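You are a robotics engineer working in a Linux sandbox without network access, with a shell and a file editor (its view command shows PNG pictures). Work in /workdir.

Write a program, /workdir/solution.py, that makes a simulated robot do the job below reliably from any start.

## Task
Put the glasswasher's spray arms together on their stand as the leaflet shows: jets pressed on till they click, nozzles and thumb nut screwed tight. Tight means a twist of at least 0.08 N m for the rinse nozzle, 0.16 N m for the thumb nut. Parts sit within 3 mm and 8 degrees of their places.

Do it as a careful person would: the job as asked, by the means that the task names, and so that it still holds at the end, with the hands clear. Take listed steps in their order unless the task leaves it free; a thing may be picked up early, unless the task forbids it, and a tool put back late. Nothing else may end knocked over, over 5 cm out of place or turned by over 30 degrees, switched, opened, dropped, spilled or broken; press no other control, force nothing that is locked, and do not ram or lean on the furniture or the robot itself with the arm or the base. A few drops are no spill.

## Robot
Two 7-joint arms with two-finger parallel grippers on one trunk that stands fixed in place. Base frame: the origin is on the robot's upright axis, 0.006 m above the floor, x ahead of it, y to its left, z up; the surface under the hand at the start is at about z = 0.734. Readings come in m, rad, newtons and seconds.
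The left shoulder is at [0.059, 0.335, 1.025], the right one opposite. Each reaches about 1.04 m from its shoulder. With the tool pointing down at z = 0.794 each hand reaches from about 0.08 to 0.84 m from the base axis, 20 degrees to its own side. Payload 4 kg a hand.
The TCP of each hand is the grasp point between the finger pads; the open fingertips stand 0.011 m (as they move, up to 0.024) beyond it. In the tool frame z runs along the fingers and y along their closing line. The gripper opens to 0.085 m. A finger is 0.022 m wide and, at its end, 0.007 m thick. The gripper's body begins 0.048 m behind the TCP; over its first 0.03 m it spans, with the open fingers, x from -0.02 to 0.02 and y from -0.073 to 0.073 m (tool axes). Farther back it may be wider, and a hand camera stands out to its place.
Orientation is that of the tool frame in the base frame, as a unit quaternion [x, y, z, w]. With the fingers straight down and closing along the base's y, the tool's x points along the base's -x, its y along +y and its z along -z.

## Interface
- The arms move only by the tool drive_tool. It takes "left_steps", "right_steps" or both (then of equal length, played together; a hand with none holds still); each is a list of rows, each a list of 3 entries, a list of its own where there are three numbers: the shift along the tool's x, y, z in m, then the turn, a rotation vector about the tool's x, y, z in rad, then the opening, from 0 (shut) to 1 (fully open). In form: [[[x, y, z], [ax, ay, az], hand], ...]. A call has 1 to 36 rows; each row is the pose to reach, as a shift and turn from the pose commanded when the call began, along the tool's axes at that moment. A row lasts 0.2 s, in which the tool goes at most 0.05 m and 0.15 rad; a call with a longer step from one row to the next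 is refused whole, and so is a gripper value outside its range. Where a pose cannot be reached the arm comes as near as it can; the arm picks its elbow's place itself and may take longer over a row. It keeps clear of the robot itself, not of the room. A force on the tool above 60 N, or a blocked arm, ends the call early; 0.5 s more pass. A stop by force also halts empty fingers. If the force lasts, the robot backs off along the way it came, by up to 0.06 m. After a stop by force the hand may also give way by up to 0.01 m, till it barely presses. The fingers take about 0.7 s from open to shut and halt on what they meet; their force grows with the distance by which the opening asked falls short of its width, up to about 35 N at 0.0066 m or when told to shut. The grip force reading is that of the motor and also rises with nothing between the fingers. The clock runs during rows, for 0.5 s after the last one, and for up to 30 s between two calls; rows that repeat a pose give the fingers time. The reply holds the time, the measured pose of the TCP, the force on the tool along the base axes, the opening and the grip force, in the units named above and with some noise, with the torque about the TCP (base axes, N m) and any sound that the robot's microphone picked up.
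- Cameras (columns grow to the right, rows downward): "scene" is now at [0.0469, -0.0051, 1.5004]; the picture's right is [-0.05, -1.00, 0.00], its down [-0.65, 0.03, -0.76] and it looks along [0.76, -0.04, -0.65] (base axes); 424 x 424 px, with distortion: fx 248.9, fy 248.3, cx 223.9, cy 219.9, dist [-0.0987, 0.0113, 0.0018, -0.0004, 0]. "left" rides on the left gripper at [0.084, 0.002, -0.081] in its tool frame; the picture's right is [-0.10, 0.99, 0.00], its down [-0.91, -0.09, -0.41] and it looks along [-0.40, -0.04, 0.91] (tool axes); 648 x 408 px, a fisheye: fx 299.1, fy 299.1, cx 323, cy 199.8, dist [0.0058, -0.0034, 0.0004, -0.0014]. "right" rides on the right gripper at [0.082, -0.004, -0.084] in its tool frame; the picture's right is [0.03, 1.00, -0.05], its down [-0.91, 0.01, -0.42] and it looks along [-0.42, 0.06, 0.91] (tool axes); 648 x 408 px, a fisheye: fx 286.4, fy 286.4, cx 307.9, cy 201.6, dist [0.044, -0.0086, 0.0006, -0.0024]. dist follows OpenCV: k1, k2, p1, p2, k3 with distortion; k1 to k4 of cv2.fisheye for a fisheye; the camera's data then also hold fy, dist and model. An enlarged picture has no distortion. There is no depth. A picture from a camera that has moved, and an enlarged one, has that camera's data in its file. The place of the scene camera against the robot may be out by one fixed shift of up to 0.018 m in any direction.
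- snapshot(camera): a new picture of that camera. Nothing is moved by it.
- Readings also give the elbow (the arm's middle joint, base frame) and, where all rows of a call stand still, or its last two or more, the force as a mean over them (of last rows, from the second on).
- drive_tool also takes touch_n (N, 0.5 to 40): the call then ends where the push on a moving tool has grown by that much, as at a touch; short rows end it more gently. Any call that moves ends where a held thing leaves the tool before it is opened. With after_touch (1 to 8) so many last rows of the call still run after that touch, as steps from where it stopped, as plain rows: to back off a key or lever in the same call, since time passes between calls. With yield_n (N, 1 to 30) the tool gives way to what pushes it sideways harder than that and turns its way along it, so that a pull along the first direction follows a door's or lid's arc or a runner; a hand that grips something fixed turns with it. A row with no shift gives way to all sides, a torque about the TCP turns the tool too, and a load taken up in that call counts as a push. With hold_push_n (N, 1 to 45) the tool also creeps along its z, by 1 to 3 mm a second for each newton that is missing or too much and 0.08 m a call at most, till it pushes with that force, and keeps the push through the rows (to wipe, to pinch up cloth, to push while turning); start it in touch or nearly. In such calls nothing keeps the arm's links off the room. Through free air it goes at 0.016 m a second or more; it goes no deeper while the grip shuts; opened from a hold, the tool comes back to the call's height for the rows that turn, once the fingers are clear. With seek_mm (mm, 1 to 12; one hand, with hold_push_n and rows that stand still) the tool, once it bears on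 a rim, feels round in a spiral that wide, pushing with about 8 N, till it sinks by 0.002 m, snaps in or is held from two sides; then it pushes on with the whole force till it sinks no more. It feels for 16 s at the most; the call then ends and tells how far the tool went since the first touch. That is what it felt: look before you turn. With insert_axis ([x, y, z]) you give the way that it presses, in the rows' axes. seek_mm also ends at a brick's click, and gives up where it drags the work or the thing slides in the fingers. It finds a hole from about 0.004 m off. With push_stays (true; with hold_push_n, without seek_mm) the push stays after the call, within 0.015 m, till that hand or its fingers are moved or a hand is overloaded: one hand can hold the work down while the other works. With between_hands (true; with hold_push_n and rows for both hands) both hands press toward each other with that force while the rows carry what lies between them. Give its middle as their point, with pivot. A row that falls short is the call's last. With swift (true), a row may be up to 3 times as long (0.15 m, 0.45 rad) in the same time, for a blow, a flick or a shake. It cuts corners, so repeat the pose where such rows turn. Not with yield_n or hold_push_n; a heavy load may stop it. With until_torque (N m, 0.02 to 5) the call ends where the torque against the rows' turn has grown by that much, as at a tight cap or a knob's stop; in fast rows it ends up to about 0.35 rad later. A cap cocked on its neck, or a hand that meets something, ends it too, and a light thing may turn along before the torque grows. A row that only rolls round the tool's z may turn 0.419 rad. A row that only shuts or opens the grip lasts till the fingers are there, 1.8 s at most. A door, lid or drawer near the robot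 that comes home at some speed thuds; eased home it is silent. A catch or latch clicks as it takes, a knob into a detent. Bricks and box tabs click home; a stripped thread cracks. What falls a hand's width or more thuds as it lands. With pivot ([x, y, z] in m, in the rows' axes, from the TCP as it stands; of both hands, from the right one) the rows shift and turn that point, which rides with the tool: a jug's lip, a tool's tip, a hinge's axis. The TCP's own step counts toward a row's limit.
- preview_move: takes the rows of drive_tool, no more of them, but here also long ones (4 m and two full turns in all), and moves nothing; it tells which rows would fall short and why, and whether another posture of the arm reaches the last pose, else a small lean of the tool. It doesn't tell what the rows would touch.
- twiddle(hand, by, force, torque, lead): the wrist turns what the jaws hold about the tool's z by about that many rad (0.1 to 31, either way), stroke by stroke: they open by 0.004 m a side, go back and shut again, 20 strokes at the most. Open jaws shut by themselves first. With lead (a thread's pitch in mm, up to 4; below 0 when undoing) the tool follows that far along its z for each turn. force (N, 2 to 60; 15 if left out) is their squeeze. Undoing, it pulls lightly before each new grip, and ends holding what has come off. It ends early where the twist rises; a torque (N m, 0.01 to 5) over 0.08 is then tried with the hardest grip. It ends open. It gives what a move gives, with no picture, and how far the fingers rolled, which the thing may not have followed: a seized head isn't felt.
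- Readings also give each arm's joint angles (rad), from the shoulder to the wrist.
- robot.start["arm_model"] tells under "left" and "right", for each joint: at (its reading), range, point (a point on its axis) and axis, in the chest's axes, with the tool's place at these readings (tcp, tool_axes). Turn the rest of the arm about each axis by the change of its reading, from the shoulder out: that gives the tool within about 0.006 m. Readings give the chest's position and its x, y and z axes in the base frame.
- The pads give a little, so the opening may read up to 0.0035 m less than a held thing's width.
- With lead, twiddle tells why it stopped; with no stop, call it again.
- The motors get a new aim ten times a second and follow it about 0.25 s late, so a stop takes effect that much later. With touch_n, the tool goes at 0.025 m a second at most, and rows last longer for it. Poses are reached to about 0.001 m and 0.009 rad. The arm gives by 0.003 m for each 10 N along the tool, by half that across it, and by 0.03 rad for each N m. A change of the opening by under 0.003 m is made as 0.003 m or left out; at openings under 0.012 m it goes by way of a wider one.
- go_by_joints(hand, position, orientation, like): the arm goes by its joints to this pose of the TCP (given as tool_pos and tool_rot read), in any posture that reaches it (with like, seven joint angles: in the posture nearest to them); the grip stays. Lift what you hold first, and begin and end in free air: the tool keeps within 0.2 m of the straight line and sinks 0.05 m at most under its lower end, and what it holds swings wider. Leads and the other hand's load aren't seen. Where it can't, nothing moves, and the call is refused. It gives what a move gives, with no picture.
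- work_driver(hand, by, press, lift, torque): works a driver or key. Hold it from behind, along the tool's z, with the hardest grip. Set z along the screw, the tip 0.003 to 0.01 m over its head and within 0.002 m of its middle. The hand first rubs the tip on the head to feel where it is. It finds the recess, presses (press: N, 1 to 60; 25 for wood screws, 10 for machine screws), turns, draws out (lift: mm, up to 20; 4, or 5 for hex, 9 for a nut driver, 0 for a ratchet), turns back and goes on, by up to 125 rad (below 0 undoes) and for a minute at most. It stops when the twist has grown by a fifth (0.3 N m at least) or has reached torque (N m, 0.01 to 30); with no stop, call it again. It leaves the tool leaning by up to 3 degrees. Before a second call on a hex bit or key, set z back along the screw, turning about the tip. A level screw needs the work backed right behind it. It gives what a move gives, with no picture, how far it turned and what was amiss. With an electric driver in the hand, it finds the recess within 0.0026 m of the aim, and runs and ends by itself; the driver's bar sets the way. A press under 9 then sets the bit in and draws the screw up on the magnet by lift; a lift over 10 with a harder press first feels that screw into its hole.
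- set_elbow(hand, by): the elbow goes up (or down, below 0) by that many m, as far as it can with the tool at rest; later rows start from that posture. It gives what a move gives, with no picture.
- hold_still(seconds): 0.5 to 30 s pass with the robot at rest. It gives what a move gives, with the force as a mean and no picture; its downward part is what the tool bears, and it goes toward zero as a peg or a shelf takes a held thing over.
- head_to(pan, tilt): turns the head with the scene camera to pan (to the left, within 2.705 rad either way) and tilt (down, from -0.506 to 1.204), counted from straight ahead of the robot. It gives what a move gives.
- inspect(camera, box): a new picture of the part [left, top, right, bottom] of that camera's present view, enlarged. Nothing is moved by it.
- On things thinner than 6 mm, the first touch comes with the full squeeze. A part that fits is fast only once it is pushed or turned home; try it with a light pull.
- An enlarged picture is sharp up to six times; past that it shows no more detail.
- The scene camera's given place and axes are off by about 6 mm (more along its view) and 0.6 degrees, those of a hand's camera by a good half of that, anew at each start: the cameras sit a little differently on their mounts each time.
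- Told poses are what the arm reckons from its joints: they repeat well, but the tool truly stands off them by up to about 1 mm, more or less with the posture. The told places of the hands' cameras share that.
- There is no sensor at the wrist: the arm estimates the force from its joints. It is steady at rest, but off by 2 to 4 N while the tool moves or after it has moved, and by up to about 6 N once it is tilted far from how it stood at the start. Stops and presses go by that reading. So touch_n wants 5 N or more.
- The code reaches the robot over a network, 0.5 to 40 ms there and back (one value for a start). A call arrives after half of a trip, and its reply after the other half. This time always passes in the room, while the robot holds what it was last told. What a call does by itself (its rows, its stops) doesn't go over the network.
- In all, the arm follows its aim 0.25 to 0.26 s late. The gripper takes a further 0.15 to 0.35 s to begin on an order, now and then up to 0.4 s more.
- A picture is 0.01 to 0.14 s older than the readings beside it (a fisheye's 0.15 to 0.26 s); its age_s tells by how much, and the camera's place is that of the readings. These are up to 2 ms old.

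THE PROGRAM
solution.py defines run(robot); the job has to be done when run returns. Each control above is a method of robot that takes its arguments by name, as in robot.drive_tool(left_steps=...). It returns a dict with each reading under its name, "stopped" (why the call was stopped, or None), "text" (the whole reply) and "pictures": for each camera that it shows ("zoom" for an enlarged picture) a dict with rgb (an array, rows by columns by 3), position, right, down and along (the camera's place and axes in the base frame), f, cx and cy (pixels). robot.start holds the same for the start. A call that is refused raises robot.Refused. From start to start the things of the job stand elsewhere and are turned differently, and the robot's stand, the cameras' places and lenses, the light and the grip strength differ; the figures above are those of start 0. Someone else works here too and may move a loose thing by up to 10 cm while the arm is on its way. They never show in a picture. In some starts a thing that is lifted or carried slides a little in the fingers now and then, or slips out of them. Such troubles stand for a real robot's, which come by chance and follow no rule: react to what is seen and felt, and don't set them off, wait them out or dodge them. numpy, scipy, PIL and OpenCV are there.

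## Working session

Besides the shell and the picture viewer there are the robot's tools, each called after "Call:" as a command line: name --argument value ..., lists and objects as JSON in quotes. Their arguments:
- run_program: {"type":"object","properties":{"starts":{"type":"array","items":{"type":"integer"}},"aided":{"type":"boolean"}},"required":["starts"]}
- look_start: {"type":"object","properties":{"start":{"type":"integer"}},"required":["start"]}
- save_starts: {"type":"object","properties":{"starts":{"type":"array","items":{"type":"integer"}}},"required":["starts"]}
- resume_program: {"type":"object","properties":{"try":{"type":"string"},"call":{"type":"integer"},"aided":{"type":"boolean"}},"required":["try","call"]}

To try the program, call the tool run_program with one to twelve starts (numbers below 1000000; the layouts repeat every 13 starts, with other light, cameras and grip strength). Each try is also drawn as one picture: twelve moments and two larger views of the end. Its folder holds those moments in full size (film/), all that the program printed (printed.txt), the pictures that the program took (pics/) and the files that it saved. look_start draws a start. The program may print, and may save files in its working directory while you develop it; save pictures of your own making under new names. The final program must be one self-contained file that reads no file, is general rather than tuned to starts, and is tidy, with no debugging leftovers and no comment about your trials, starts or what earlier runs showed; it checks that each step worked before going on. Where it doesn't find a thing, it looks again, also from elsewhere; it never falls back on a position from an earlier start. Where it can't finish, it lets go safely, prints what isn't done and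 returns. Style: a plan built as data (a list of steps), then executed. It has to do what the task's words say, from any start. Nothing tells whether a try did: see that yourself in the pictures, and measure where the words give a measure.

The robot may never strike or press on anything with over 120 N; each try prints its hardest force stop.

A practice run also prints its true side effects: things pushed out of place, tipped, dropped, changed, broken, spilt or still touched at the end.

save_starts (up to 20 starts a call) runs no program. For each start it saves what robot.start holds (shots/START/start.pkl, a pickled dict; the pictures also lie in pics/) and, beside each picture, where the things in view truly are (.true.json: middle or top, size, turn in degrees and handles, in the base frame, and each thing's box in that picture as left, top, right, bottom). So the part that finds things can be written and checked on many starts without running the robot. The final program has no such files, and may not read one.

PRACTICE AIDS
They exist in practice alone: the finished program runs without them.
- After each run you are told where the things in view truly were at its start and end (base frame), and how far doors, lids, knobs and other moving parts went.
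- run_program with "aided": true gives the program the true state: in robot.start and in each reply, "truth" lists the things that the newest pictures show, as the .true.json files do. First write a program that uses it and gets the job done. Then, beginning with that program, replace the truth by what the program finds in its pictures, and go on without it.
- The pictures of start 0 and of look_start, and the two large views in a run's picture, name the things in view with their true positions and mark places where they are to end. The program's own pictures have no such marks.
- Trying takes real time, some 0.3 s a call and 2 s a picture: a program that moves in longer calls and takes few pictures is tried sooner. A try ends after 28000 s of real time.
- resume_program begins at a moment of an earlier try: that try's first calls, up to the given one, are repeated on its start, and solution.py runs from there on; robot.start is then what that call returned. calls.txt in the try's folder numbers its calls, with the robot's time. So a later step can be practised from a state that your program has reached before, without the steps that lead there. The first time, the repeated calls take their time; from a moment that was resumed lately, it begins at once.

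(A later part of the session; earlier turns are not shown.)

```bash
cd /workdir && cat src/a_base.py src/b_shapes.py src/c_kit.py
```

```text
"""Puts a glasswasher's spray arms together on their stand."""
import copy
import itertools
import math
from collections import namedtuple

import cv2
import numpy as np
from scipy.optimize import least_squares
from scipy.spatial.transform import Rotation

MM = 0.001
X, Y, Z = np.eye(3)
ORIGIN = np.zeros(3)


class Trouble(Exception):
    """A step did not work out; it may be tried again after a new look."""


# ---------------------------------------------------------------- geometry

def unit(v):
    return v / np.linalg.norm(v, axis=-1, keepdims=True)


def norm(v):
    return np.linalg.norm(v, axis=-1)


def turn(vector):
    return cv2.Rodrigues(np.asarray(vector, float))[0]


def turn_vector(R):
    return Rotation.from_matrix(R).as_rotvec()


def heading(angle):
    return np.array([math.cos(angle), math.sin(angle), 0.0])


def bearing(v):
    return math.atan2(v[1], v[0])


def wrap(angle, period=2 * math.pi):
    return (angle + period / 2) % period - period / 2


class Pose:
    """A rigid placement: axes R (as columns) at the point p."""

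    def __init__(self, p=(0, 0, 0), R=None):
        self.p = np.array(p, float)
        self.R = np.eye(3) if R is None else np.array(R, float)

    def __matmul__(self, other):
        if isinstance(other, Pose):
            return Pose(self.R @ other.p + self.p, self.R @ other.R)
        return np.asarray(other) @ self.R.T + self.p

    def __add__(self, shift):
        return Pose(self.p + shift, self.R)

    @property
    def inverse(self):
        return Pose(-self.R.T @ self.p, self.R.T)

    @property
    def yaw(self):
        return bearing(self.R[:, 0])

    def toward(self, other, share):
        return Pose(self.p + share * (other.p - self.p), turn(share * turn_vector(other.R @ self.R.T)) @ self.R)

    def turned(self, vector, about=None):
        """The pose after a turn in base axes about a point (its own if none is given)."""
        about = self.p if about is None else about
        R = turn(vector)
        return Pose(about + R @ (self.p - about), R @ self.R)


def upright(p, yaw=0.0):
    return Pose(p, turn(yaw * Z))


def tool_axes(yaw, lean=0.0):
    """Tool pointing down, its camera side heading along yaw, the fingers leaning to that side."""
    c, s = math.cos(yaw), math.sin(yaw)
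    return np.array([[c, s, 0], [s, -c, 0], [0, 0, -1.0]]) @ turn(lean * Y)


def inside(outline, points):
    """How far points lie within a convex, level outline; negative outside it."""
    normals = unit((np.roll(outline, 1, axis=0) - outline)[:, [1, 0, 2]] * [1, -1, 0])
    normals *= np.sign((outline[1] - outline[0]) @ normals[0])
    return (points @ normals.T - (outline * normals).sum(axis=1)).min(axis=-1)


def convex(points):
    return points[cv2.convexHull(np.float32(points[:, :2]), returnPoints=False)[:, 0]]


def cheapest(options):
    """The option (cost, ...) of least finite cost, or None."""
    return min((option for option in options if math.isfinite(option[0])), key=lambda option: option[0], default=None)


def best_of(fits):
    """The fit (score, ...) with the highest score."""
    return max(fits, key=lambda entry: entry[0])


def ranked(options, best_first=False):
    return sorted(options, key=lambda option: option[0], reverse=best_first)


def grid(half, step):
    """Level offsets that cover a square."""
    ticks = np.arange(-round(half / step), round(half / step) + 1) * step
    return np.array([(x, y, 0.0) for x in ticks for y in ticks])


# ---------------------------------------------------------------- shapes

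PLANES = 14


class Shape:
    """What a thing looks like and what room it takes, in its own frame.

    edges: point, tangent and the normals of the two faces that meet there
    posts: foot, head and radius of round walls, whose outline depends on the view
    hulls: convex solids as planes (normal, offset)
    skin:  points on the surface with their normals
    """

    def __init__(self, edges=(), posts=(), hulls=(), skin=()):
        self.edges = np.reshape(edges, (-1, 4, 3))
        self.posts = list(posts)
        self.hulls = np.reshape(hulls, (-1, PLANES, 4))
        self.skin = np.reshape(skin, (-1, 2, 3))

    def __add__(self, other):
        return Shape(np.vstack([self.edges, other.edges]), self.posts + other.posts,
                     np.vstack([self.hulls, other.hulls]), np.vstack([self.skin, other.skin]))

    def at(self, pose, scale=1.0):
        edges, skin = self.edges @ pose.R.T, self.skin @ pose.R.T
        edges[:, 0] = edges[:, 0] * scale + pose.p
        skin[:, 0] = skin[:, 0] * scale + pose.p
        normals = self.hulls[..., :3] @ pose.R.T
        offsets = self.hulls[..., 3] * scale + normals @ pose.p
        posts = [(pose @ (a * scale), pose @ (b * scale), r * scale) for a, b, r in self.posts]
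        return Shape(edges, posts, np.dstack([normals, offsets]), skin)

    def near(self, point, radius):
        """The shape with only those edges that lie near a point."""
        return Shape(self.edges[norm(self.edges[:, 0] - point) < radius],
                     [post for post in self.posts if norm(post[1] - point) < radius], self.hulls)

    def crossings(self, points, ways, margin=0.0):
        """Where lines from the points along their ways enter and leave each hull."""
        normals, offsets = self.hulls[..., :3], self.hulls[..., 3:]
        rate = normals @ ways.T + 1e-12
        share = (offsets + margin - normals @ points.T) / rate
        return np.where(rate < 0, share, -np.inf).max(axis=1), np.where(rate > 0, share, np.inf).min(axis=1)

    def hides(self, points, eye):
        """Which points cannot be seen from the eye because a hull is in the way."""
        enter, leave = self.crossings(points, eye - points)
        return (enter.clip(min=0) < leave.clip(max=1)).any(axis=0)

    def rise(self, points, up, margin):
        """How far the shape has to go up to pass over the points."""
        enter, leave = self.crossings(points, -up[None], margin)
        return float(leave[enter < leave].max(initial=0.0))

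    def distance(self, points):
        """A lower bound of the distance to the nearest of the points."""
        if not len(points):
            return math.inf
        return (self.hulls[..., :3] @ points.T - self.hulls[..., 3:]).max(axis=1).min()

    def outline(self, eye):
        """Points and tangents of the edges that show from the eye."""
        sight = unit(eye - self.edges[:, 0])
        facing = np.einsum('nkj,nj->nk', self.edges[:, 2:], sight).max(axis=1) > 0.06
        lines = [self.edges[facing, :2]]
        for foot, head, radius in self.posts:
            axis = unit(head - foot)
            out = eye - foot - axis * ((eye - foot) @ axis)
            if norm(out) < 1.5 * radius:
                continue
            cosine = radius / norm(out)
            shown = norm(head - foot) * norm(out) / norm(eye - foot)
            count = int(np.clip(shown / (1.5 * MM), 1, 14))
            middles = foot + np.outer((np.arange(count) + 0.5) / count, head - foot)
            for side in (-1, 1):
                way = cosine * unit(out) + side * math.sqrt(1 - cosine ** 2) * np.cross(axis, unit(out))
                lines.append(np.stack([middles + radius * way, np.tile(axis, (count, 1))], axis=1))
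        lines = np.vstack(lines)
        lines = lines[~self.hides(lines[:, 0], eye)]
        return lines[:, 0], lines[:, 1]

    def face(self, eye):
        """Points of the skin that show well from the eye."""
        points, normals = self.skin[:, 0], self.skin[:, 1]
        points = points[(unit(eye - points) * normals).sum(axis=1) > 0.6]
        return points[~self.hides(points, eye)]


def rows(*columns):
    return np.stack(np.broadcast_arrays(*columns), axis=1)


def hull(corners, low, high, shrink=0.0):
    """Planes of an upright prism over a convex, counter-clockwise outline."""
    normals = unit(np.cross(np.roll(corners, -1, axis=0) - corners, Z))
    planes = np.c_[normals, (normals * corners).sum(axis=1)].tolist() + [[0, 0, -1, -low]]
    planes += [[0, 0, 1, high]] * (PLANES - len(planes))
    return np.array(planes, float) - [0, 0, 0, shrink]


def spokes(count):
    return np.array([heading(a) for a in np.arange(count) * 2 * math.pi / count])


def rim_edges(points, out, low, high, bevel):
    """The edges round an upright wall whose upper rim is bevelled."""
    along, slope = np.cross(Z, out), unit(out + Z)
    edges = [rows(points + low * Z, along, out, -Z)]
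    if bevel:
        edges.append(rows(points + (high - bevel) * Z, along, out, slope))
        out_at_top = slope
    else:
        out_at_top = out
    edges.append(rows(points - bevel * out + high * Z, along, out_at_top, Z))
    return np.vstack(edges)


def ring(radius, height, facing=1):
    """A circle drawn on a level face. Lengths here and in post and bar are in mm."""
    out = spokes(int(np.clip(4 * radius, 16, 40)))
    return Shape(rows(radius * out + height * Z, np.cross(Z, out), facing * Z, facing * Z))


def socket(radius):
    """The chamfered mouth of a hole in the underside."""
    return ring(radius, 0, -1) + ring(radius + 1.15, 0, -1)


def post(radius, low, high, bevel=0.0, bore=0.0, x=0.0):
    out = spokes(int(np.clip(4 * radius, 20, 44)))
    middle, few = x * X, spokes(12)
    face = (radius - bevel + bore) / 2 * few + middle
    skin = [rows(face + high * Z, Z), rows(face + low * Z, -Z)]
    for z in np.linspace(low + 1, high - 1, int((high - low) / 7) + 2):
        skin.append(rows(radius * few + middle + z * Z, few))
    shape = Shape(rim_edges(radius * out + middle, out, low, high, bevel),
                  [(middle + low * Z, middle + (high - bevel) * Z, radius)],
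                  hull(radius * few + middle, low, high - bevel, 0.1), np.vstack(skin))
    return shape + ring(bore, high) + socket(bore) if bore else shape


def bar(outline, low, high, bevel=0.0, step=5.0):
    corners = np.array([(x, y, 0.0) for x, y in outline])
    points, out = [], []
    for a, b in zip(corners, np.roll(corners, -1, axis=0)):
        count = max(4, int(norm(b - a) / step))
        points += [a + (b - a) * (i + 0.5) / count for i in range(count)]
        out += [unit(np.cross(b - a, Z))] * count
    points, out = np.array(points), np.array(out)
    skin = [rows(points - 4 * out + high * Z, Z), rows(points - 4 * out + low * Z, -Z),
            rows(points + (high - 2) * Z, out), rows(points + (low + 2) * Z, out)]
    return Shape(rim_edges(points, out, low, high, bevel), [], hull(corners, low, high - bevel, 0.1),
                 np.vstack(skin)[::2])


def rectangle(half_x, half_y):
    return [(half_x, -half_y), (half_x, half_y), (-half_x, half_y), (-half_x, -half_y)]


def block(xs, ys, zs):
    corners = np.array([(xs[1], ys[0], 0.0), (xs[1], ys[1], 0), (xs[0], ys[1], 0), (xs[0], ys[0], 0)])
    return Shape(hulls=hull(corners, *zs), skin=rows(list(itertools.product(xs, ys, zs)), Z))


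# ---------------------------------------------------------------- the kit and the hand

BORE, SPINDLE_TIP = 7.3, 136
PEGS, PEG_FOOT, PEG_TIP = (120, 65, -65, -120), 18, 27
STUDS, STUD_FOOT, STUD_TIP = (95, -95), 14, 22
BAR_GRIPS = {'wash arm': ((44, 92), 27, 4), 'rinse arm': ((44, 62), 13, 3)}
PLATE = np.array([75, 60, 12])
PROPPED, LYING, ON_SPOUT, HEAD_DOWN = 0.5, math.pi / 2, 2.55, math.pi
TILTS = {'bush': (PROPPED, LYING), 'sleeve': (PROPPED, LYING), 'nut': (PROPPED, LYING, HEAD_DOWN),
         'jet': (PROPPED, LYING, HEAD_DOWN), 'nozzle': (PROPPED, LYING, ON_SPOUT, HEAD_DOWN)}

Hold = namedtuple('Hold', 'pose width')


class Kind:
    """A sort of part: a round core and, for the arms and the stand, a body that gives it a direction."""

    def __init__(self, name, colour, count, radius, height, core, body, size):
        self.name, self.colour, self.count, self.round = name, colour, count, body is None
        self.radius, self.height, self.tilts = radius * size, height * size, TILTS.get(name, ())
        self.core = core.at(Pose(), size)
        self.shape = self.core if self.round else (core + body).at(Pose(), size)
        self.half_length = self.shape.edges[:, 0, 0].max()

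    def rest(self, tilt):
        """The part's pose on the floor over the origin, with its top tipped toward x."""
        pose = Pose(R=turn(tilt * Y)) @ Pose(-self.height / 2 * Z)
        return pose + -(pose @ self.shape.edges[:, 0])[:, 2].min() * Z


def pin(foot, tip, x=0.0):
    return post(3.8, foot, tip, 0.8, x=x)


def make_kit(size):
    """The kinds of part by name. Their proportions are in mm; size is the length of one such mm."""
    blade = [(132.4, -12), (139.8, -5.7), (139.8, 5.7), (132.4, 12), (0, 15)]
    wash = bar(blade + [(-x, -y) for x, y in blade], 1, 16.8)
    rinse = bar(rectangle(116.8, 6.2), 0.5, 12.6)
    spindle = post(21, 12, 20, 1) + post(7, 20, 124, 1.2) + post(4, 124, SPINDLE_TIP, 1)
    spout = ring(4.9, 16) + ring(3.1, 21) + ring(1, 21) + Shape(hulls=post(3.4, 16, 20.5).hulls)
    kinds = [
        ('stand', None, 1, 7, SPINDLE_TIP, spindle, bar(rectangle(*PLATE[:2]), 0, PLATE[2], 0.8)),
        ('wash arm', 'blue', 1, 25, 24, post(25, 0, 24, 0.6, BORE),
         sum((pin(PEG_FOOT, PEG_TIP, x) for x in PEGS), wash)),
        ('rinse arm', 'steel', 1, 18, 20, post(18, 0, 20, 0.6, BORE),
         sum((pin(STUD_FOOT, STUD_TIP, x) for x in STUDS), rinse)),
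        ('bush', 'white', 2, 16, 14, post(16, 0, 14, 0.6, BORE), None),
        ('sleeve', 'black', 1, 12.5, 30, post(12.5, 0, 30, 0.6, BORE), None),
        ('nut', 'black', 1, 17, 20, post(16.7, 0, 20, 0.7) + socket(4.4), None),
        ('jet', 'yellow', 4, 9, 18, post(9, 0, 18, 1) + ring(2, 18) + socket(4.2), None),
        ('nozzle', 'brass', 2, 10.4, 21, post(10.3, 0, 16, 0.9) + spout + socket(4.4), None),
    ]
    return {kind[0]: Kind(*kind, size) for kind in kinds}


FULL_GAP, PAD_HALF, FINGER_LINK = 85 * MM, 11 * MM, 57.2 * MM


def fingertip(gap):
    """How far the fingertips stand beyond the TCP at an opening."""
    return 24.3 * MM - FINGER_LINK + math.sqrt(FINGER_LINK ** 2 - (gap / 2 - 5 * MM) ** 2)


def finger_shape(gap):
    half, tip = gap / 2 / MM, fingertip(gap) / MM
    shape = block((-20, 20), (-63 - half / 4, 63 + half / 4), (-95, -48))
    for side in (-1, 1):
        for width, inner, outer, zs in ((11, half, half + 7.5, (tip - 20, tip)),
                                        (13.5, half, half + 16, (tip - 38, tip - 18)),
                                        (19.5, min(half, 14), half + 32, (-48, tip - 38))):
            shape += block((-width, width), sorted((side * inner, side * outer)), zs)
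    return shape.at(Pose(), MM)


def wrist_shape(camera):
    x, y, z = camera / MM
    blocks = [((-30, 30), (-40, 40), (-105, -88)), ((-38, 38), (-38, 38), (-150, -105)),
              ((-55, -28), (-25, 25), (-124, -89)), ((38, x + 20), (y - 25, y + 25), (-125, z + 2)),
              ((-46, 82), (-46, 46), (-175, -147)), ((-46, 46), (-50, 50), (-350, -175))]
    return sum((block(*b) for b in blocks), Shape()).at(Pose(), MM)


def grip_pose(width, lean, lowest=3 * MM):
    """The tool round an upright axis through the origin, its lowest corner at the given height."""
    axes = tool_axes(0, lean)
    tip = np.array([8 * MM * math.sin(lean), 0, lowest + PAD_HALF * abs(math.sin(lean))])
    return Pose(tip - fingertip(width) * axes[:, 2], axes)


def push_pose(lean, lowest):
    """The shut tool with the lowest part of its fingertips over the origin."""
    return grip_pose(0, lean, lowest) + (6 * MM if lean else 0) * math.cos(2 * lean) * X


class Thing:
    """A part or the stand. It lies loose, or rides on a parent: another thing or an arm."""

    def __init__(self, kind, pose):
        self.kind, self.local, self.parent, self.seat = kind, pose, None, None
        self.came_from, self.seated, self.fast = pose, False, False

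    @property
    def pose(self):
        return self.parent.pose @ self.local if self.parent else self.local

    @pose.setter
    def pose(self, pose):
        self.local = self.parent.pose.inverse @ pose if self.parent else pose

    @property
    def points(self):
        return self.pose @ self.kind.shape.skin[:, 0]

    @property
    def middle(self):
        return self.pose @ (self.kind.height / 2 * Z)

    @property
    def tilt(self):
        return math.acos(np.clip(self.pose.R[2, 2], -1, 1))

    def likenesses(self):
        """The poses in which the thing would be just the same."""
        if not self.kind.round or math.sin(self.tilt) < 0.1:
            count = 24 if self.kind.round else 2
            return [self.pose @ upright(ORIGIN, 2 * math.pi * i / count) for i in range(count)]
        either_end = HEAD_DOWN not in self.kind.tilts and abs(self.tilt - LYING) < 0.1
        return [self.pose] + [self.pose.turned(math.pi * Z, self.middle)] * either_end

    def attach(self, parent, pose=None):
        pose = pose or self.pose
        self.parent = parent
        self.pose = pose

    def rides_on(self, other):
        return self is other or (isinstance(self.parent, Thing) and self.parent.rides_on(other))
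```

```bash
cd /workdir && cat src/d_vision.py src/e_arm.py
```

```text
# ---------------------------------------------------------------- seeing

class Lens:
    """Maps points in a camera's axes (right, down, along) to pixels."""

    def __init__(self, picture):
        self.model, self.dist = picture.get('model'), picture.get('dist')
        self.focus = np.array([picture['f'], picture.get('fy', picture['f'])])
        self.centre = np.array([picture['cx'], picture['cy']])
        self.size = np.array(picture['rgb'].shape[1::-1])

    def pixels(self, points):
        flat = points[..., :2] / np.maximum(points[..., 2:], 0.25 * norm(points[..., :2])[..., None] + 1e-9)
        k, r = self.dist, norm(flat)[..., None] + 1e-12
        if self.model == 'fisheye':
            t = np.arctan(r)
            flat = flat / r * t * (1 + t ** 2 * (k[0] + t ** 2 * (k[1] + t ** 2 * (k[2] + t ** 2 * k[3]))))
        elif k is not None:
            skew = np.array([k[3], k[2]])
            r2 = np.minimum(r, 1.6) ** 2
            flat = flat * (1 + r2 * (k[0] + r2 * (k[1] + r2 * k[4])) + 2 * (flat @ skew)[..., None]) + r2 * skew
        return flat * self.focus + self.centre


def camera_pose(picture):
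    axes = np.column_stack([picture['right'], picture['down'], picture['along']])
    return Pose(picture['position'], Rotation.from_matrix(axes).as_matrix())


def sample(image, pixels):
    """Values of an image at an array (rows, columns, 2) of pixel places."""
    return cv2.remap(image, pixels.astype(np.float32), None, cv2.INTER_LINEAR, borderMode=cv2.BORDER_CONSTANT)


def ramp(value, low, high):
    return np.clip((value - low) / (high - low), 0, 1)


class View:
    """A picture with the pose it was taken from; the blind is what hides things in it."""

    def __init__(self, picture, pose, blind=None):
        self.lens, self.pose, self.blind = Lens(picture), pose, blind or Shape()
        self.rgb = cv2.GaussianBlur(np.asarray(picture['rgb'], np.float32), (0, 0), 0.8)
        tone = 16 * np.sqrt(self.rgb + 8)
        self.dx = cv2.Sobel(tone, cv2.CV_32F, 1, 0, scale=0.125)
        self.dy = cv2.Sobel(tone, cv2.CV_32F, 0, 1, scale=0.125)
        self.grain = max(0.5, float(np.median(np.sqrt((self.dx ** 2 + self.dy ** 2).sum(axis=2)))))
        self.maps = {}

    def behind(self, shape):
        """The same picture with one more shape known to be in the way."""
        view = copy.copy(self)
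        view.blind = self.blind + Shape(hulls=shape.hulls)
        return view

    def pixels(self, points):
        return self.lens.pixels((points - self.pose.p) @ self.pose.R)

    def pixels_per_metre(self, point):
        across = unit(np.cross(point - self.pose.p, self.pose.R[:, 1]))
        return float(norm(self.pixels(point + MM * across) - self.pixels(point))) / MM

    def shows(self, points):
        local = (points - self.pose.p) @ self.pose.R
        pixels = self.lens.pixels(local)
        framed = ((pixels > 3) & (pixels < self.lens.size - 4)).all(axis=1) & (local[:, 2] > 0.53 * norm(local))
        return framed & ~self.blind.hides(points, self.pose.p)

    def trace(self, shape, pose):
        """The shape's edges in the picture: points, pixels, pixel normals, pixel motion per metre."""
        points, tangents = shape.outline(pose.inverse @ self.pose.p)
        points, tangents = pose @ points, tangents @ pose.R.T
        shown = self.shows(points)
        points, tangents = points[shown], tangents[shown]
        pixels, motion = self.motion(points)
        along = unit(np.einsum('nij,nj->ni', motion, tangents) + 1e-9)
        return points, pixels, along[:, ::-1] * [1, -1], motion

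    def share_shown(self, shape, pose):
        return self.shows(pose @ shape.outline(pose.inverse @ self.pose.p)[0]).mean()

    def face(self, shape, pose):
        points = pose @ shape.face(pose.inverse @ self.pose.p)
        return points[self.shows(points)]

    def motion(self, points):
        pixels = self.pixels(points)
        return pixels, np.stack([self.pixels(points + 1e-5 * axis) - pixels for axis in (X, Y, Z)], axis=2) / 1e-5

    def edge_field(self, blur):
        """Edge direction as a doubled-angle vector, of length one where the edge is clear."""
        blur = max(1, round(blur))
        if blur not in self.maps:
            xx, yy, xy = ((a * b).sum(axis=2) for a, b in ((self.dx, self.dx), (self.dy, self.dy), (self.dx, self.dy)))
            field = np.dstack([xx - yy, 2 * xy]) / (xx + yy + (3 * self.grain) ** 2)[..., None]
            self.maps[blur] = cv2.GaussianBlur(field, (0, 0), blur) * math.hypot(1, blur / 2)
        return self.maps[blur]

    def nearest_edges(self, pixels, normals, spread):
        """For each pixel, the offset along its normal of the likeliest edge, and how likely it is."""
        reach = int(2.5 * spread) + 4
        steps = np.arange(-reach, reach + 1.0)
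        tangents = normals[:, ::-1] * [1, -1]
        line = pixels[:, None] + steps[:, None] * normals[:, None]
        dx, dy = (sum(sample(d, line + t * tangents[:, None]) for t in (-1.5, 0, 1.5)) / 3 for d in (self.dx, self.dy))
        across = norm(dx * normals[:, None, :1] + dy * normals[:, None, 1:])
        aligned = across ** 2 / ((dx ** 2 + dy ** 2).sum(axis=2) + 1e-9)
        before, here, after = across[:, 2:-4], across[:, 3:-3], across[:, 4:-2]
        peak = (here >= before) & (here > after)
        offset = steps[3:-3] + peak * (before - after) / np.minimum(2 * (before - 2 * here + after), -1e-6)
        sharp = (here - np.minimum(across[:, :-6], across[:, 6:])).clip(min=0) ** 2
        clear = peak * sharp / (sharp + (2 * self.grain) ** 2) * aligned[:, 3:-3] ** 6
        likely = clear * np.exp(-0.5 * (offset / spread) ** 2)
        best = (np.arange(len(pixels)), (likely * here ** 0.15).argmax(axis=1))
        return offset[best], likely[best]

    def colour(self, name):
        """How well each pixel goes with a colour, from 0 to 1."""
        if name not in self.maps:
            r, g, b = np.moveaxis(np.log(self.rgb + 6), 2, 0)
            grey = ramp(np.maximum(abs(r - g), abs(g - b)), 0.45, 0.28)
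            light = g - np.median(g)
            self.maps[name] = {
                'green': lambda: ramp(g - r, 0.14, 0.26) * ramp(g - b, -0.24, -0.12),
                'blue': lambda: ramp(b - r, 0.1, 0.25) * ramp(b - g, 0.02, 0.14),
                'yellow': lambda: ramp(r - b, 0.2, 0.42) * ramp(r - g, 0.45, 0.3) * ramp(r - g, -0.3, -0.15),
                'brass': lambda: ramp(r - b, 0.1, 0.38) * ramp(r - g, -0.15, 0.0),
                'white': lambda: grey * ramp(light, -0.6, -0.2),
                'steel': lambda: grey * ramp(light, -1.2, -0.7),
                'black': lambda: grey * ramp(g, math.log(145), math.log(95)),
            }[name]().astype(np.float32)
        return self.maps[name]


def match(views, shape, pose, colour=None):
    """The share of the shape's edges that the pictures bear out, less if its face has not the colour."""
    edges, paint = [], []
    for view in views:
        points, pixels, normals, _ = view.trace(shape, pose)
        if len(points):
            spread = max(0.9, 0.35 * MM * view.pixels_per_metre(points.mean(axis=0)))
            edges.extend(view.nearest_edges(pixels, normals, spread)[1])
        points = view.face(shape, pose) if colour else []
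        if len(points):
            paint.extend(sample(view.colour(colour), view.pixels(points)[None])[0])
    return float(sum(edges) / max(len(edges), 24) * (0.3 + 0.7 * np.mean(paint) if paint else 1))


def fit(views, shape, pose, slack, spreads=(1.2, 0.6, 0.3)):
    """Pulls a pose on to the pictures' edges.

    slack: how far it is expected to be out along and about its own axes.
    spreads: how far off, in mm, edges are looked for in each round.
    """
    slack = np.maximum(np.asarray(slack, float), 1e-7)
    start, change = pose, np.zeros(6)
    for spread in np.repeat(spreads, 3):
        weight, pull = np.diag(slack ** -2), -change / slack ** 2
        for view in views:
            points, pixels, normals, motion = view.trace(shape, pose)
            if len(points) < 8:
                continue
            density = view.pixels_per_metre(points.mean(axis=0))
            offset, likely = view.nearest_edges(pixels, normals, max(0.9, spread * MM * density))
            rate = np.einsum('ni,nij->nj', normals, motion)
            rate = np.c_[rate @ start.R, np.cross(points - pose.p, rate) @ start.R]
            trust = likely * min(1, 60 / len(points)) / max(0.5, 0.6 * spread * MM * density) ** 2
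            weight += rate.T @ (rate * trust[:, None])
            pull += rate.T @ (offset * trust)
        change += np.linalg.solve(weight, pull)
        pose = start @ Pose(change[:3], turn(change[3:]))
    return pose


def sweep(view, shape, pose, shifts, step, colour=None):
    """Rough scores of a shape at many shifts of one pose."""
    points, pixels, normals, motion = view.trace(shape, pose)
    if len(points) < 8:
        return np.zeros(len(shifts))
    some = np.unique(np.linspace(0, len(points) - 1, 90).astype(int))
    pixels, normals, motion = pixels[some], normals[some], motion[some]
    field = view.edge_field(0.5 * step * view.pixels_per_metre(points.mean(axis=0)))
    found = sample(field, pixels + (motion @ shifts.T).transpose(2, 0, 1))
    wanted = np.c_[normals[:, 0] ** 2 - normals[:, 1] ** 2, 2 * normals[:, 0] * normals[:, 1]]
    scores = found.reshape(len(shifts), -1) @ wanted.ravel() / max(len(some), 30)
    if colour:
        pixels, motion = view.motion(view.face(shape, pose))
        if len(pixels):
            scores *= 0.2 + 0.8 * sample(view.colour(colour), pixels + (motion @ shifts.T).transpose(2, 0, 1)).mean(axis=1)
    return scores


def search(views, shape, poses, shifts, step, slack, colour=None, keep=4, apart=0.0):
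    """The best fits among all shifts of the poses, begun that far apart, as (score, pose), best first."""
    rough = []
    for pose in poses:
        scores = sum(sweep(view, shape, pose, shifts, step, colour) for view in views)
        for _ in range(3 if len(poses) > keep else keep):
            best = scores.argmax()
            rough.append((scores[best], pose + shifts[best]))
            scores[norm(shifts - shifts[best]) < max(apart, 2.5 * step)] = -1
    probe = shape.edges[::max(1, len(shape.edges) // 7), 0]
    starts = []
    for _, pose in ranked(rough, best_first=True):
        if all(norm(pose @ probe - other @ probe).max() > max(apart, 2.4 * step) for other in starts):
            starts.append(pose)
        if len(starts) == keep:
            break
    found = []
    for pose in starts:
        pose = fit(views, shape, pose, slack, (0.8 * step / MM, 0.6, 0.3))
        found.append((match(views, shape, pose, colour), pose))
    return ranked(found, best_first=True)


# ---------------------------------------------------------------- the arms

WRIST_TO_TCP, REACH, ELBOW_IN, ELBOW_ROOM = 0.309, 0.722, 0.15, 0.055
ROLL_LIMITS, DRAWN_IN = (1.5, 2.9, 2.9), (-0.2, ELBOW_IN, 2.35)


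class Link:
    """Calls the robot and keeps its newest readings."""

    def __init__(self, robot):
        self.robot, self.readings, self.clicks = robot, robot.start, 0

    def call(self, control, **arguments):
        try:
            reply = getattr(self.robot, control)(**arguments)
        except self.robot.Refused as refusal:
            raise Trouble(f'{control} was refused: {refusal}') from refusal
        if 't' in reply:
            self.readings = reply
        self.clicks += any(sound in str(reply.get('heard')) for sound in ('snap', 'click'))
        return reply


class Arm:
    """One arm with its gripper and its camera."""

    def __init__(self, link, side):
        self.link, self.side = link, side
        start = link.robot.start
        model, chest = start['arm_model'][side], Pose(start['chest position'], np.transpose(start['chest axes']))
        self.rest, self.limits = np.array(model['at']), np.array(model['range'])
        self.joint_points, self.joint_axes = chest @ model['point'], unit(np.array(model['axis'])) @ chest.R.T
        self.rest_pose = chest @ Pose(model['tcp'], np.transpose(model['tool_axes']))
        self.shoulder = np.r_[self.joint_points[0, :2], self.joint_points[1, 2]]
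        picture = start['pictures'].get(side) or link.call('snapshot', camera=side)['pictures'][side]
        self.lens, self.mount = Lens(picture), self.pose.inverse @ camera_pose(picture)
        self.wrist = wrist_shape(self.mount.p)
        self.mount_error, self.calibrated, self.aim = Pose(), False, self.pose
        self.opening, self.held, self.held_width, self.parked = FULL_GAP, None, 0.0, False
        self.area = None

    def reading(self, name):
        return np.array(self.link.readings[f'{self.side}_{name}'])

    @property
    def pose(self):
        return Pose(self.reading('tool_pos'), Rotation.from_quat(self.reading('tool_rot')).as_matrix())

    @property
    def gap(self):
        return float(self.reading('finger_gap'))

    @property
    def angles(self):
        return self.reading('joint angles')

    @property
    def lag(self):
        """How far the tool stands over its aim. The arm is springy, so this tells of a force better than the reading."""
        return self.pose.p[2] - self.aim.p[2]

    @property
    def load(self):
        return np.array([self.reading('contact_force'), self.reading('ft_torque')])

    @property
    def empty(self):
        return not self.held or self.gap < 0.4 * self.held_width

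    @property
    def wound(self):
        """Whether the wrist has flipped over or gone round, so that it has little room to turn."""
        angles = self.posture(self.aim)
        return angles is None or abs(angles - self.angles)[6] > 2

    @property
    def camera(self):
        return self.mount @ self.mount_error

    def body(self, gap=None):
        """The hand with what it holds, in the tool's frame."""
        shape = finger_shape(self.gap if gap is None else gap) + self.wrist
        return shape + self.held.kind.shape.at(self.held.local) if self.held else shape

    def footprint(self, pose, gap):
        """Points that cover the hand at a pose and its arm, as seen from above."""
        limb = np.linspace(pose @ (-WRIST_TO_TCP * Z), self.shoulder, 12)[:, None] + 50 * MM * spokes(8)
        return np.vstack([pose @ self.body(gap).skin[:, 0], *limb]) * [1, 1, 0]

    def bearing(self, point):
        return bearing(point - self.shoulder)

    def twist(self, pose):
        """How far the camera is turned from the side of the hand that faces away from the shoulder."""
        return wrap(math.atan2(pose.R[0, 1], -pose.R[1, 1]) - self.bearing(pose.p))

    def stretch(self, pose):
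        return float(norm(pose @ (-WRIST_TO_TCP * Z) - self.shoulder))

    def jut(self, pose):
        """How far the hand stands out of the work area, beyond which there may be a wall."""
        return max(0.0, -inside(self.area, pose @ self.wrist.skin[:, 0]).min())

    def within_reach(self, pose):
        """The pose, drawn level toward the shoulder if the arm is too short for it."""
        wrist = pose @ (-WRIST_TO_TCP * Z) - self.shoulder
        excess = norm(wrist[:2]) - math.sqrt((REACH + 4 * MM) ** 2 - wrist[2] ** 2)
        return pose + -max(excess, 0) * heading(bearing(wrist))

    def forward(self, angles):
        """The tool's pose at some joint angles, how it moves with each joint, and the elbow's place."""
        moved, points, axes = Pose(), [], []
        for point, axis, change in zip(self.joint_points, self.joint_axes, angles - self.rest):
            points.append(moved @ point)
            axes.append(moved.R @ axis)
            moved = moved.turned(axes[-1] * change, points[-1])
        pose = moved @ self.rest_pose
        return pose, np.c_[np.cross(axes, pose.p - points), axes].T, points[3]

    def solve(self, angles, pose, free=1):
        """The joint angles for a pose that the least motion leads to, as the arm itself picks them, or None."""
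        for _ in range(50):
            now, rates, _ = self.forward(angles)
            miss, rates = np.r_[pose.p - now.p, turn_vector(pose.R @ now.R.T)], rates * free
            if abs(miss).max() < 3e-4:
                return angles
            change = rates.T @ np.linalg.solve(rates @ rates.T + 1e-4 * np.eye(6), miss)
            angles = np.clip(angles + change * min(1, 0.3 / abs(change).max()), *(self.limits + [0.08, -0.08]).T)
        return None

    def posture(self, pose):
        """Joint angles for a pose with the elbow up and a little inward, or None."""
        sense = self.joint_axes[0, 2]
        guess = [sense * self.bearing(pose @ (-WRIST_TO_TCP * Z)), 0.7, ELBOW_IN, 1.0, 0, 1.2, sense * self.twist(pose)]
        return self.solve(np.array(guess), pose, np.arange(7) != 2)

    def clear_run(self, angles, poses):
        """Through how many of the poses the wrist would keep off its stops, and the elbow up and clear of any wall."""
        as_reckoned = self.forward(angles)[0] @ self.aim.inverse
        for count, pose in enumerate(poses):
            found = self.solve(angles, as_reckoned @ pose)
            angles = angles if found is None else found
            inward = math.sin(angles[1]) * math.sin(angles[2])
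            swung_out = inward < 0.02 and inside(self.area, self.forward(angles)[2]) < ELBOW_ROOM
            if swung_out or not -0.4 < inward < 0.72 or (abs(angles[2::2]) > ROLL_LIMITS).any():
                return count
        return len(poses)

    def tuck(self, poses):
        """Swings the elbow, with the tool at rest in free air, so that it stays clear longest along the poses."""
        here, rates, _ = self.forward(self.angles)
        trails = [([self.angles], sense * np.linalg.svd(rates)[2][-1]) for sense in (1, -1)]
        longest, hops = self.clear_run(self.angles, poses), []
        while trails and longest < len(poses):
            trail, way = trails.pop(0)
            angles = self.solve(trail[-1] + 0.2 * way / abs(way).max(), here)
            if angles is not None and len(trail) < 12 and norm(angles - trail[-1]) > 0.1:
                trails.append((trail + [angles], angles - trail[-1]))
                run = self.clear_run(angles, poses)
                if run > longest:
                    longest, hops = run, trail[1:] + [angles]
        for angles in hops:
            if not self.hop(self.aim, angles):
                break

    def line(self, start, goal, step=25 * MM, angle=0.1):
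        """Poses from start (left out) to goal; the hand turns the way that does not wind up the wrist."""
        spin = self.twist(goal) - self.twist(start) + wrap(self.bearing(goal.p) - self.bearing(start.p))
        if abs(wrap(spin)) < 0.5:
            spin = wrap(spin)
        tilt = turn_vector(turn(-spin * Z) @ goal.R @ start.R.T)
        count = math.ceil(max(1, norm(goal.p - start.p) / step, (abs(spin) + norm(tilt)) / angle))
        return [Pose(start.p + t * (goal.p - start.p), turn(t * spin * Z) @ turn(t * tilt) @ start.R)
                for t in np.arange(1, count + 1) / count]

    def route(self, start, goal, step=25 * MM, angle=0.1):
        """A line, bent toward the middle of the work area where the hand would jut out on the way."""
        allowed, middle = max(self.jut(start), self.jut(goal)), self.area.mean(axis=0)
        return [pose + max(0.0, self.jut(pose) - allowed) * heading(bearing(middle - pose.p))
                for pose in self.line(start, goal, step, angle)]

    def drive(self, poses, **stops):
        """Goes through the poses, in one row each where that will do; returns why it was stopped, or None."""
        path = [self.aim]
        for pose in poses:
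            last, step = path[-1], path[-1].inverse @ pose
            count = 1 + int(max(norm(step.p) / 0.045, norm(turn_vector(step.R)) / 0.14))
            path += [last.toward(pose, (i + 1) / count) for i in range(count)]
        for first in range(1, len(path), 36):
            batch = path[first:first + 36]
            steps = [self.aim.inverse @ pose for pose in batch]
            steps = [[step.p.tolist(), turn_vector(step.R).tolist(), self.opening / FULL_GAP] for step in steps]
            stopped = self.link.call('drive_tool', **{f'{self.side}_steps': steps}, **stops)['stopped']
            miss = batch[-1].inverse @ self.pose
            if not stopped and (norm(miss.p) > 30 * MM or norm(turn_vector(miss.R)) > 0.15):
                stopped = 'the hand has fallen short of its aim'
            self.aim = self.pose if stopped else batch[-1]
            if self.held and self.empty:
                raise Trouble(f'the {self.held.kind.name} is no longer between the fingers')
            if stopped:
                return stopped
        return None

    def expect_no_stop(self, stopped):
        if stopped:
            raise Trouble(f'the {self.side} arm was stopped: {stopped}')

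    def follow(self, poses):
        """Goes through free air and comes to rest."""
        self.expect_no_stop(self.drive(poses + poses[-1:]))
        self.aim = self.aim.toward(self.pose, 0.3 if norm(self.pose.p - self.aim.p) < 2 * MM else 1)

    def follow_tucked(self, poses):
        """Goes through free air, and halts to set the elbow or the wrist right wherever that is called for."""
        count = self.clear_run(self.angles, poses)
        while poses:
            if count:
                self.follow(poses[:count])
            poses = poses[count:]
            if poses and abs(self.angles[4::2]).max() > 2.5 and self.wound:
                self.unwind()
            self.tuck(poses)
            count = max(2, self.clear_run(self.angles, poses))

    def glide(self, goal, step=25 * MM, angle=0.1):
        self.follow(self.line(self.aim, goal, step, angle))

    def upward(self, height, step):
        return [self.within_reach(pose) for pose in self.line(self.aim, self.aim + height * Z, step)]

    def lift(self, height, step=15 * MM):
        self.follow(self.upward(height, step))

    def feel(self, goal, force=7, step=1.5 * MM):
        """Goes slowly toward a pose; tells whether a touch ended the move."""
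        return bool(self.drive(self.line(self.aim, goal, step), touch_n=force))

    def bear_on(self, goal):
        """Goes down toward a pose till the hand bears lightly on something."""
        if self.feel(goal):
            for pose in self.line(self.aim, goal, 2 * MM):
                if self.drive([pose]) or self.lag > 4.5 * MM:
                    break

    def push(self, way, force, rows, shift=ORIGIN, **options):
        """Lets the tool creep along a way till it pushes with a force, while its aim goes by a shift."""
        poses = [self.aim + share * shift for share in np.linspace(0, 1, rows)]
        self.drive(poses, hold_push_n=force, insert_axis=(way @ self.aim.R).tolist(), **options)

    def hold_down(self, force):
        """Bears down and stays so; gives way to any sideways force, which would slide the work."""
        unloaded = self.load[0]
        for share in (0.35, 0.7, 1, 1):
            self.push(-Z, share * force, 7, 0.8 * MM * (self.load[0] - unloaded) * [1, 1, 0], push_stays=True)

    def ease_off(self, way):
        """Ends a push, and takes up the aim that it has crept to."""
        self.push(way, 4, 7)
        self.aim = self.pose + 3 * MM * way

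    def draw_out(self, stretch):
        """Pulls steadily up on what the fingers grip, with the aim that far over the tool, till it gives."""
        gap = self.gap
        for _ in range(80):
            self.drive(self.line(self.aim, self.aim + (stretch + self.lag) * Z, 2 * MM))
            self.drive([self.aim] * 12)
            if self.gap < gap / 2:
                raise Trouble('the fingers have slipped off')
            if self.lag > -3 * MM:
                return
        self.relax()
        raise Trouble('a steady pull does not free the part')

    def held_from(self, way):
        """Tries a small step and takes it back; tells whether something holds the hand from going that way."""
        aim, start = self.aim, self.pose
        self.drive([aim + step * MM * way for step in (2, 4, 6, 6)])
        moved = (self.pose.p - start.p) @ way
        self.drive([aim + step * MM * way for step in (3, 0)])
        return moved < 3.3 * MM

    def relax(self):
        """Takes off most of the force with which the hand bears on something."""
        if norm(self.pose.p - self.aim.p) > 2 * MM:
            self.drive([self.aim.toward(self.pose, 0.8)])

    def hop(self, goal, angles):
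        """Goes to a pose by the joints; tells whether there was a way."""
        try:
            reply = self.link.call('go_by_joints', hand=self.side, position=goal.p.tolist(),
                                   orientation=Rotation.from_matrix(goal.R).as_quat().tolist(), like=angles.tolist())
        except Trouble:
            return False
        self.aim = self.pose if reply['stopped'] else goal
        self.expect_no_stop(reply['stopped'])
        return True

    def swing_out(self, way):
        """How much farther than at its ends the hand would jut out on a way through some joint angles."""
        steps = np.vstack([np.linspace(one, other, 9) for one, other in zip([self.angles] + way, way)])
        juts = [self.jut(self.forward(angles)[0]) for angles in steps]
        return max(juts) - max(juts[0], juts[-1])

    def leap(self, goal, allowed):
        """Goes by the joints to a pose unless the hand would swing out too far; tells whether it did.

        Where the wrist straightens on the way, the arm may be drawn in meanwhile.
        """
        angles = self.posture(goal)
        if angles is None:
            return False
        halfway = (self.angles + angles) / 2
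        halfway[1:4] = DRAWN_IN
        swing = self.swing_out([angles])
        if abs(halfway[5]) < 0.6 and self.swing_out([halfway, angles]) < min(swing - 8 * MM, allowed):
            return self.hop(self.forward(halfway)[0], halfway) and self.hop(goal, angles)
        return swing < allowed and self.hop(goal, angles)

    def jump(self, goal):
        """Goes to a pose high over the work."""
        if not self.leap(goal, math.inf if self.wound else 8 * MM):
            self.follow_tucked(self.route(self.aim, goal))

    def unwind(self):
        """Goes up to the shoulder's height, sets the wrist right there and comes back."""
        here = self.aim
        self.drive(self.upward(max(0.0, self.shoulder[2] - here.p[2]), 25 * MM))
        self.leap(self.aim, math.inf)
        self.glide(here)

    def open(self, gap):
        gap = float(np.clip(gap, 0, FULL_GAP))
        if gap != self.opening or self.gap < gap - 3 * MM:
            self.opening = gap
            self.drive([self.aim] * 2)

    def shut_on(self, width):
        self.open(0)
        if not 0.94 * width - 3.5 * MM < self.gap < width + 2.5 * MM:
            raise Trouble(f'the fingers shut to {self.gap / MM:.0f} mm on something {width / MM:.0f} mm wide')

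    def look(self, points=None):
        """An enlarged picture of the points, or the camera's whole view."""
        if points is None:
            picture = self.link.call('snapshot', camera=self.side)['pictures'][self.side]
        else:
            pixels = np.clip(self.lens.pixels((self.pose @ self.camera).inverse @ points), 0, self.lens.size)
            low, high = pixels.min(axis=0), pixels.max(axis=0)
            half = int(np.clip((high - low).max() / 2 + 14, 54, self.lens.size.min() / 2))
            u, v = np.clip((low + high) / 2, half, self.lens.size - half).astype(int).tolist()
            box = [u - half, v - half, u + half, v + half]
            picture = self.link.call('inspect', camera=self.side, box=box)['pictures']['zoom']
        return View(picture, camera_pose(picture) @ self.mount_error, finger_shape(self.gap).at(self.pose))

    def look_at(self, point, radius):
        return self.look(point + radius * spokes(8))
```

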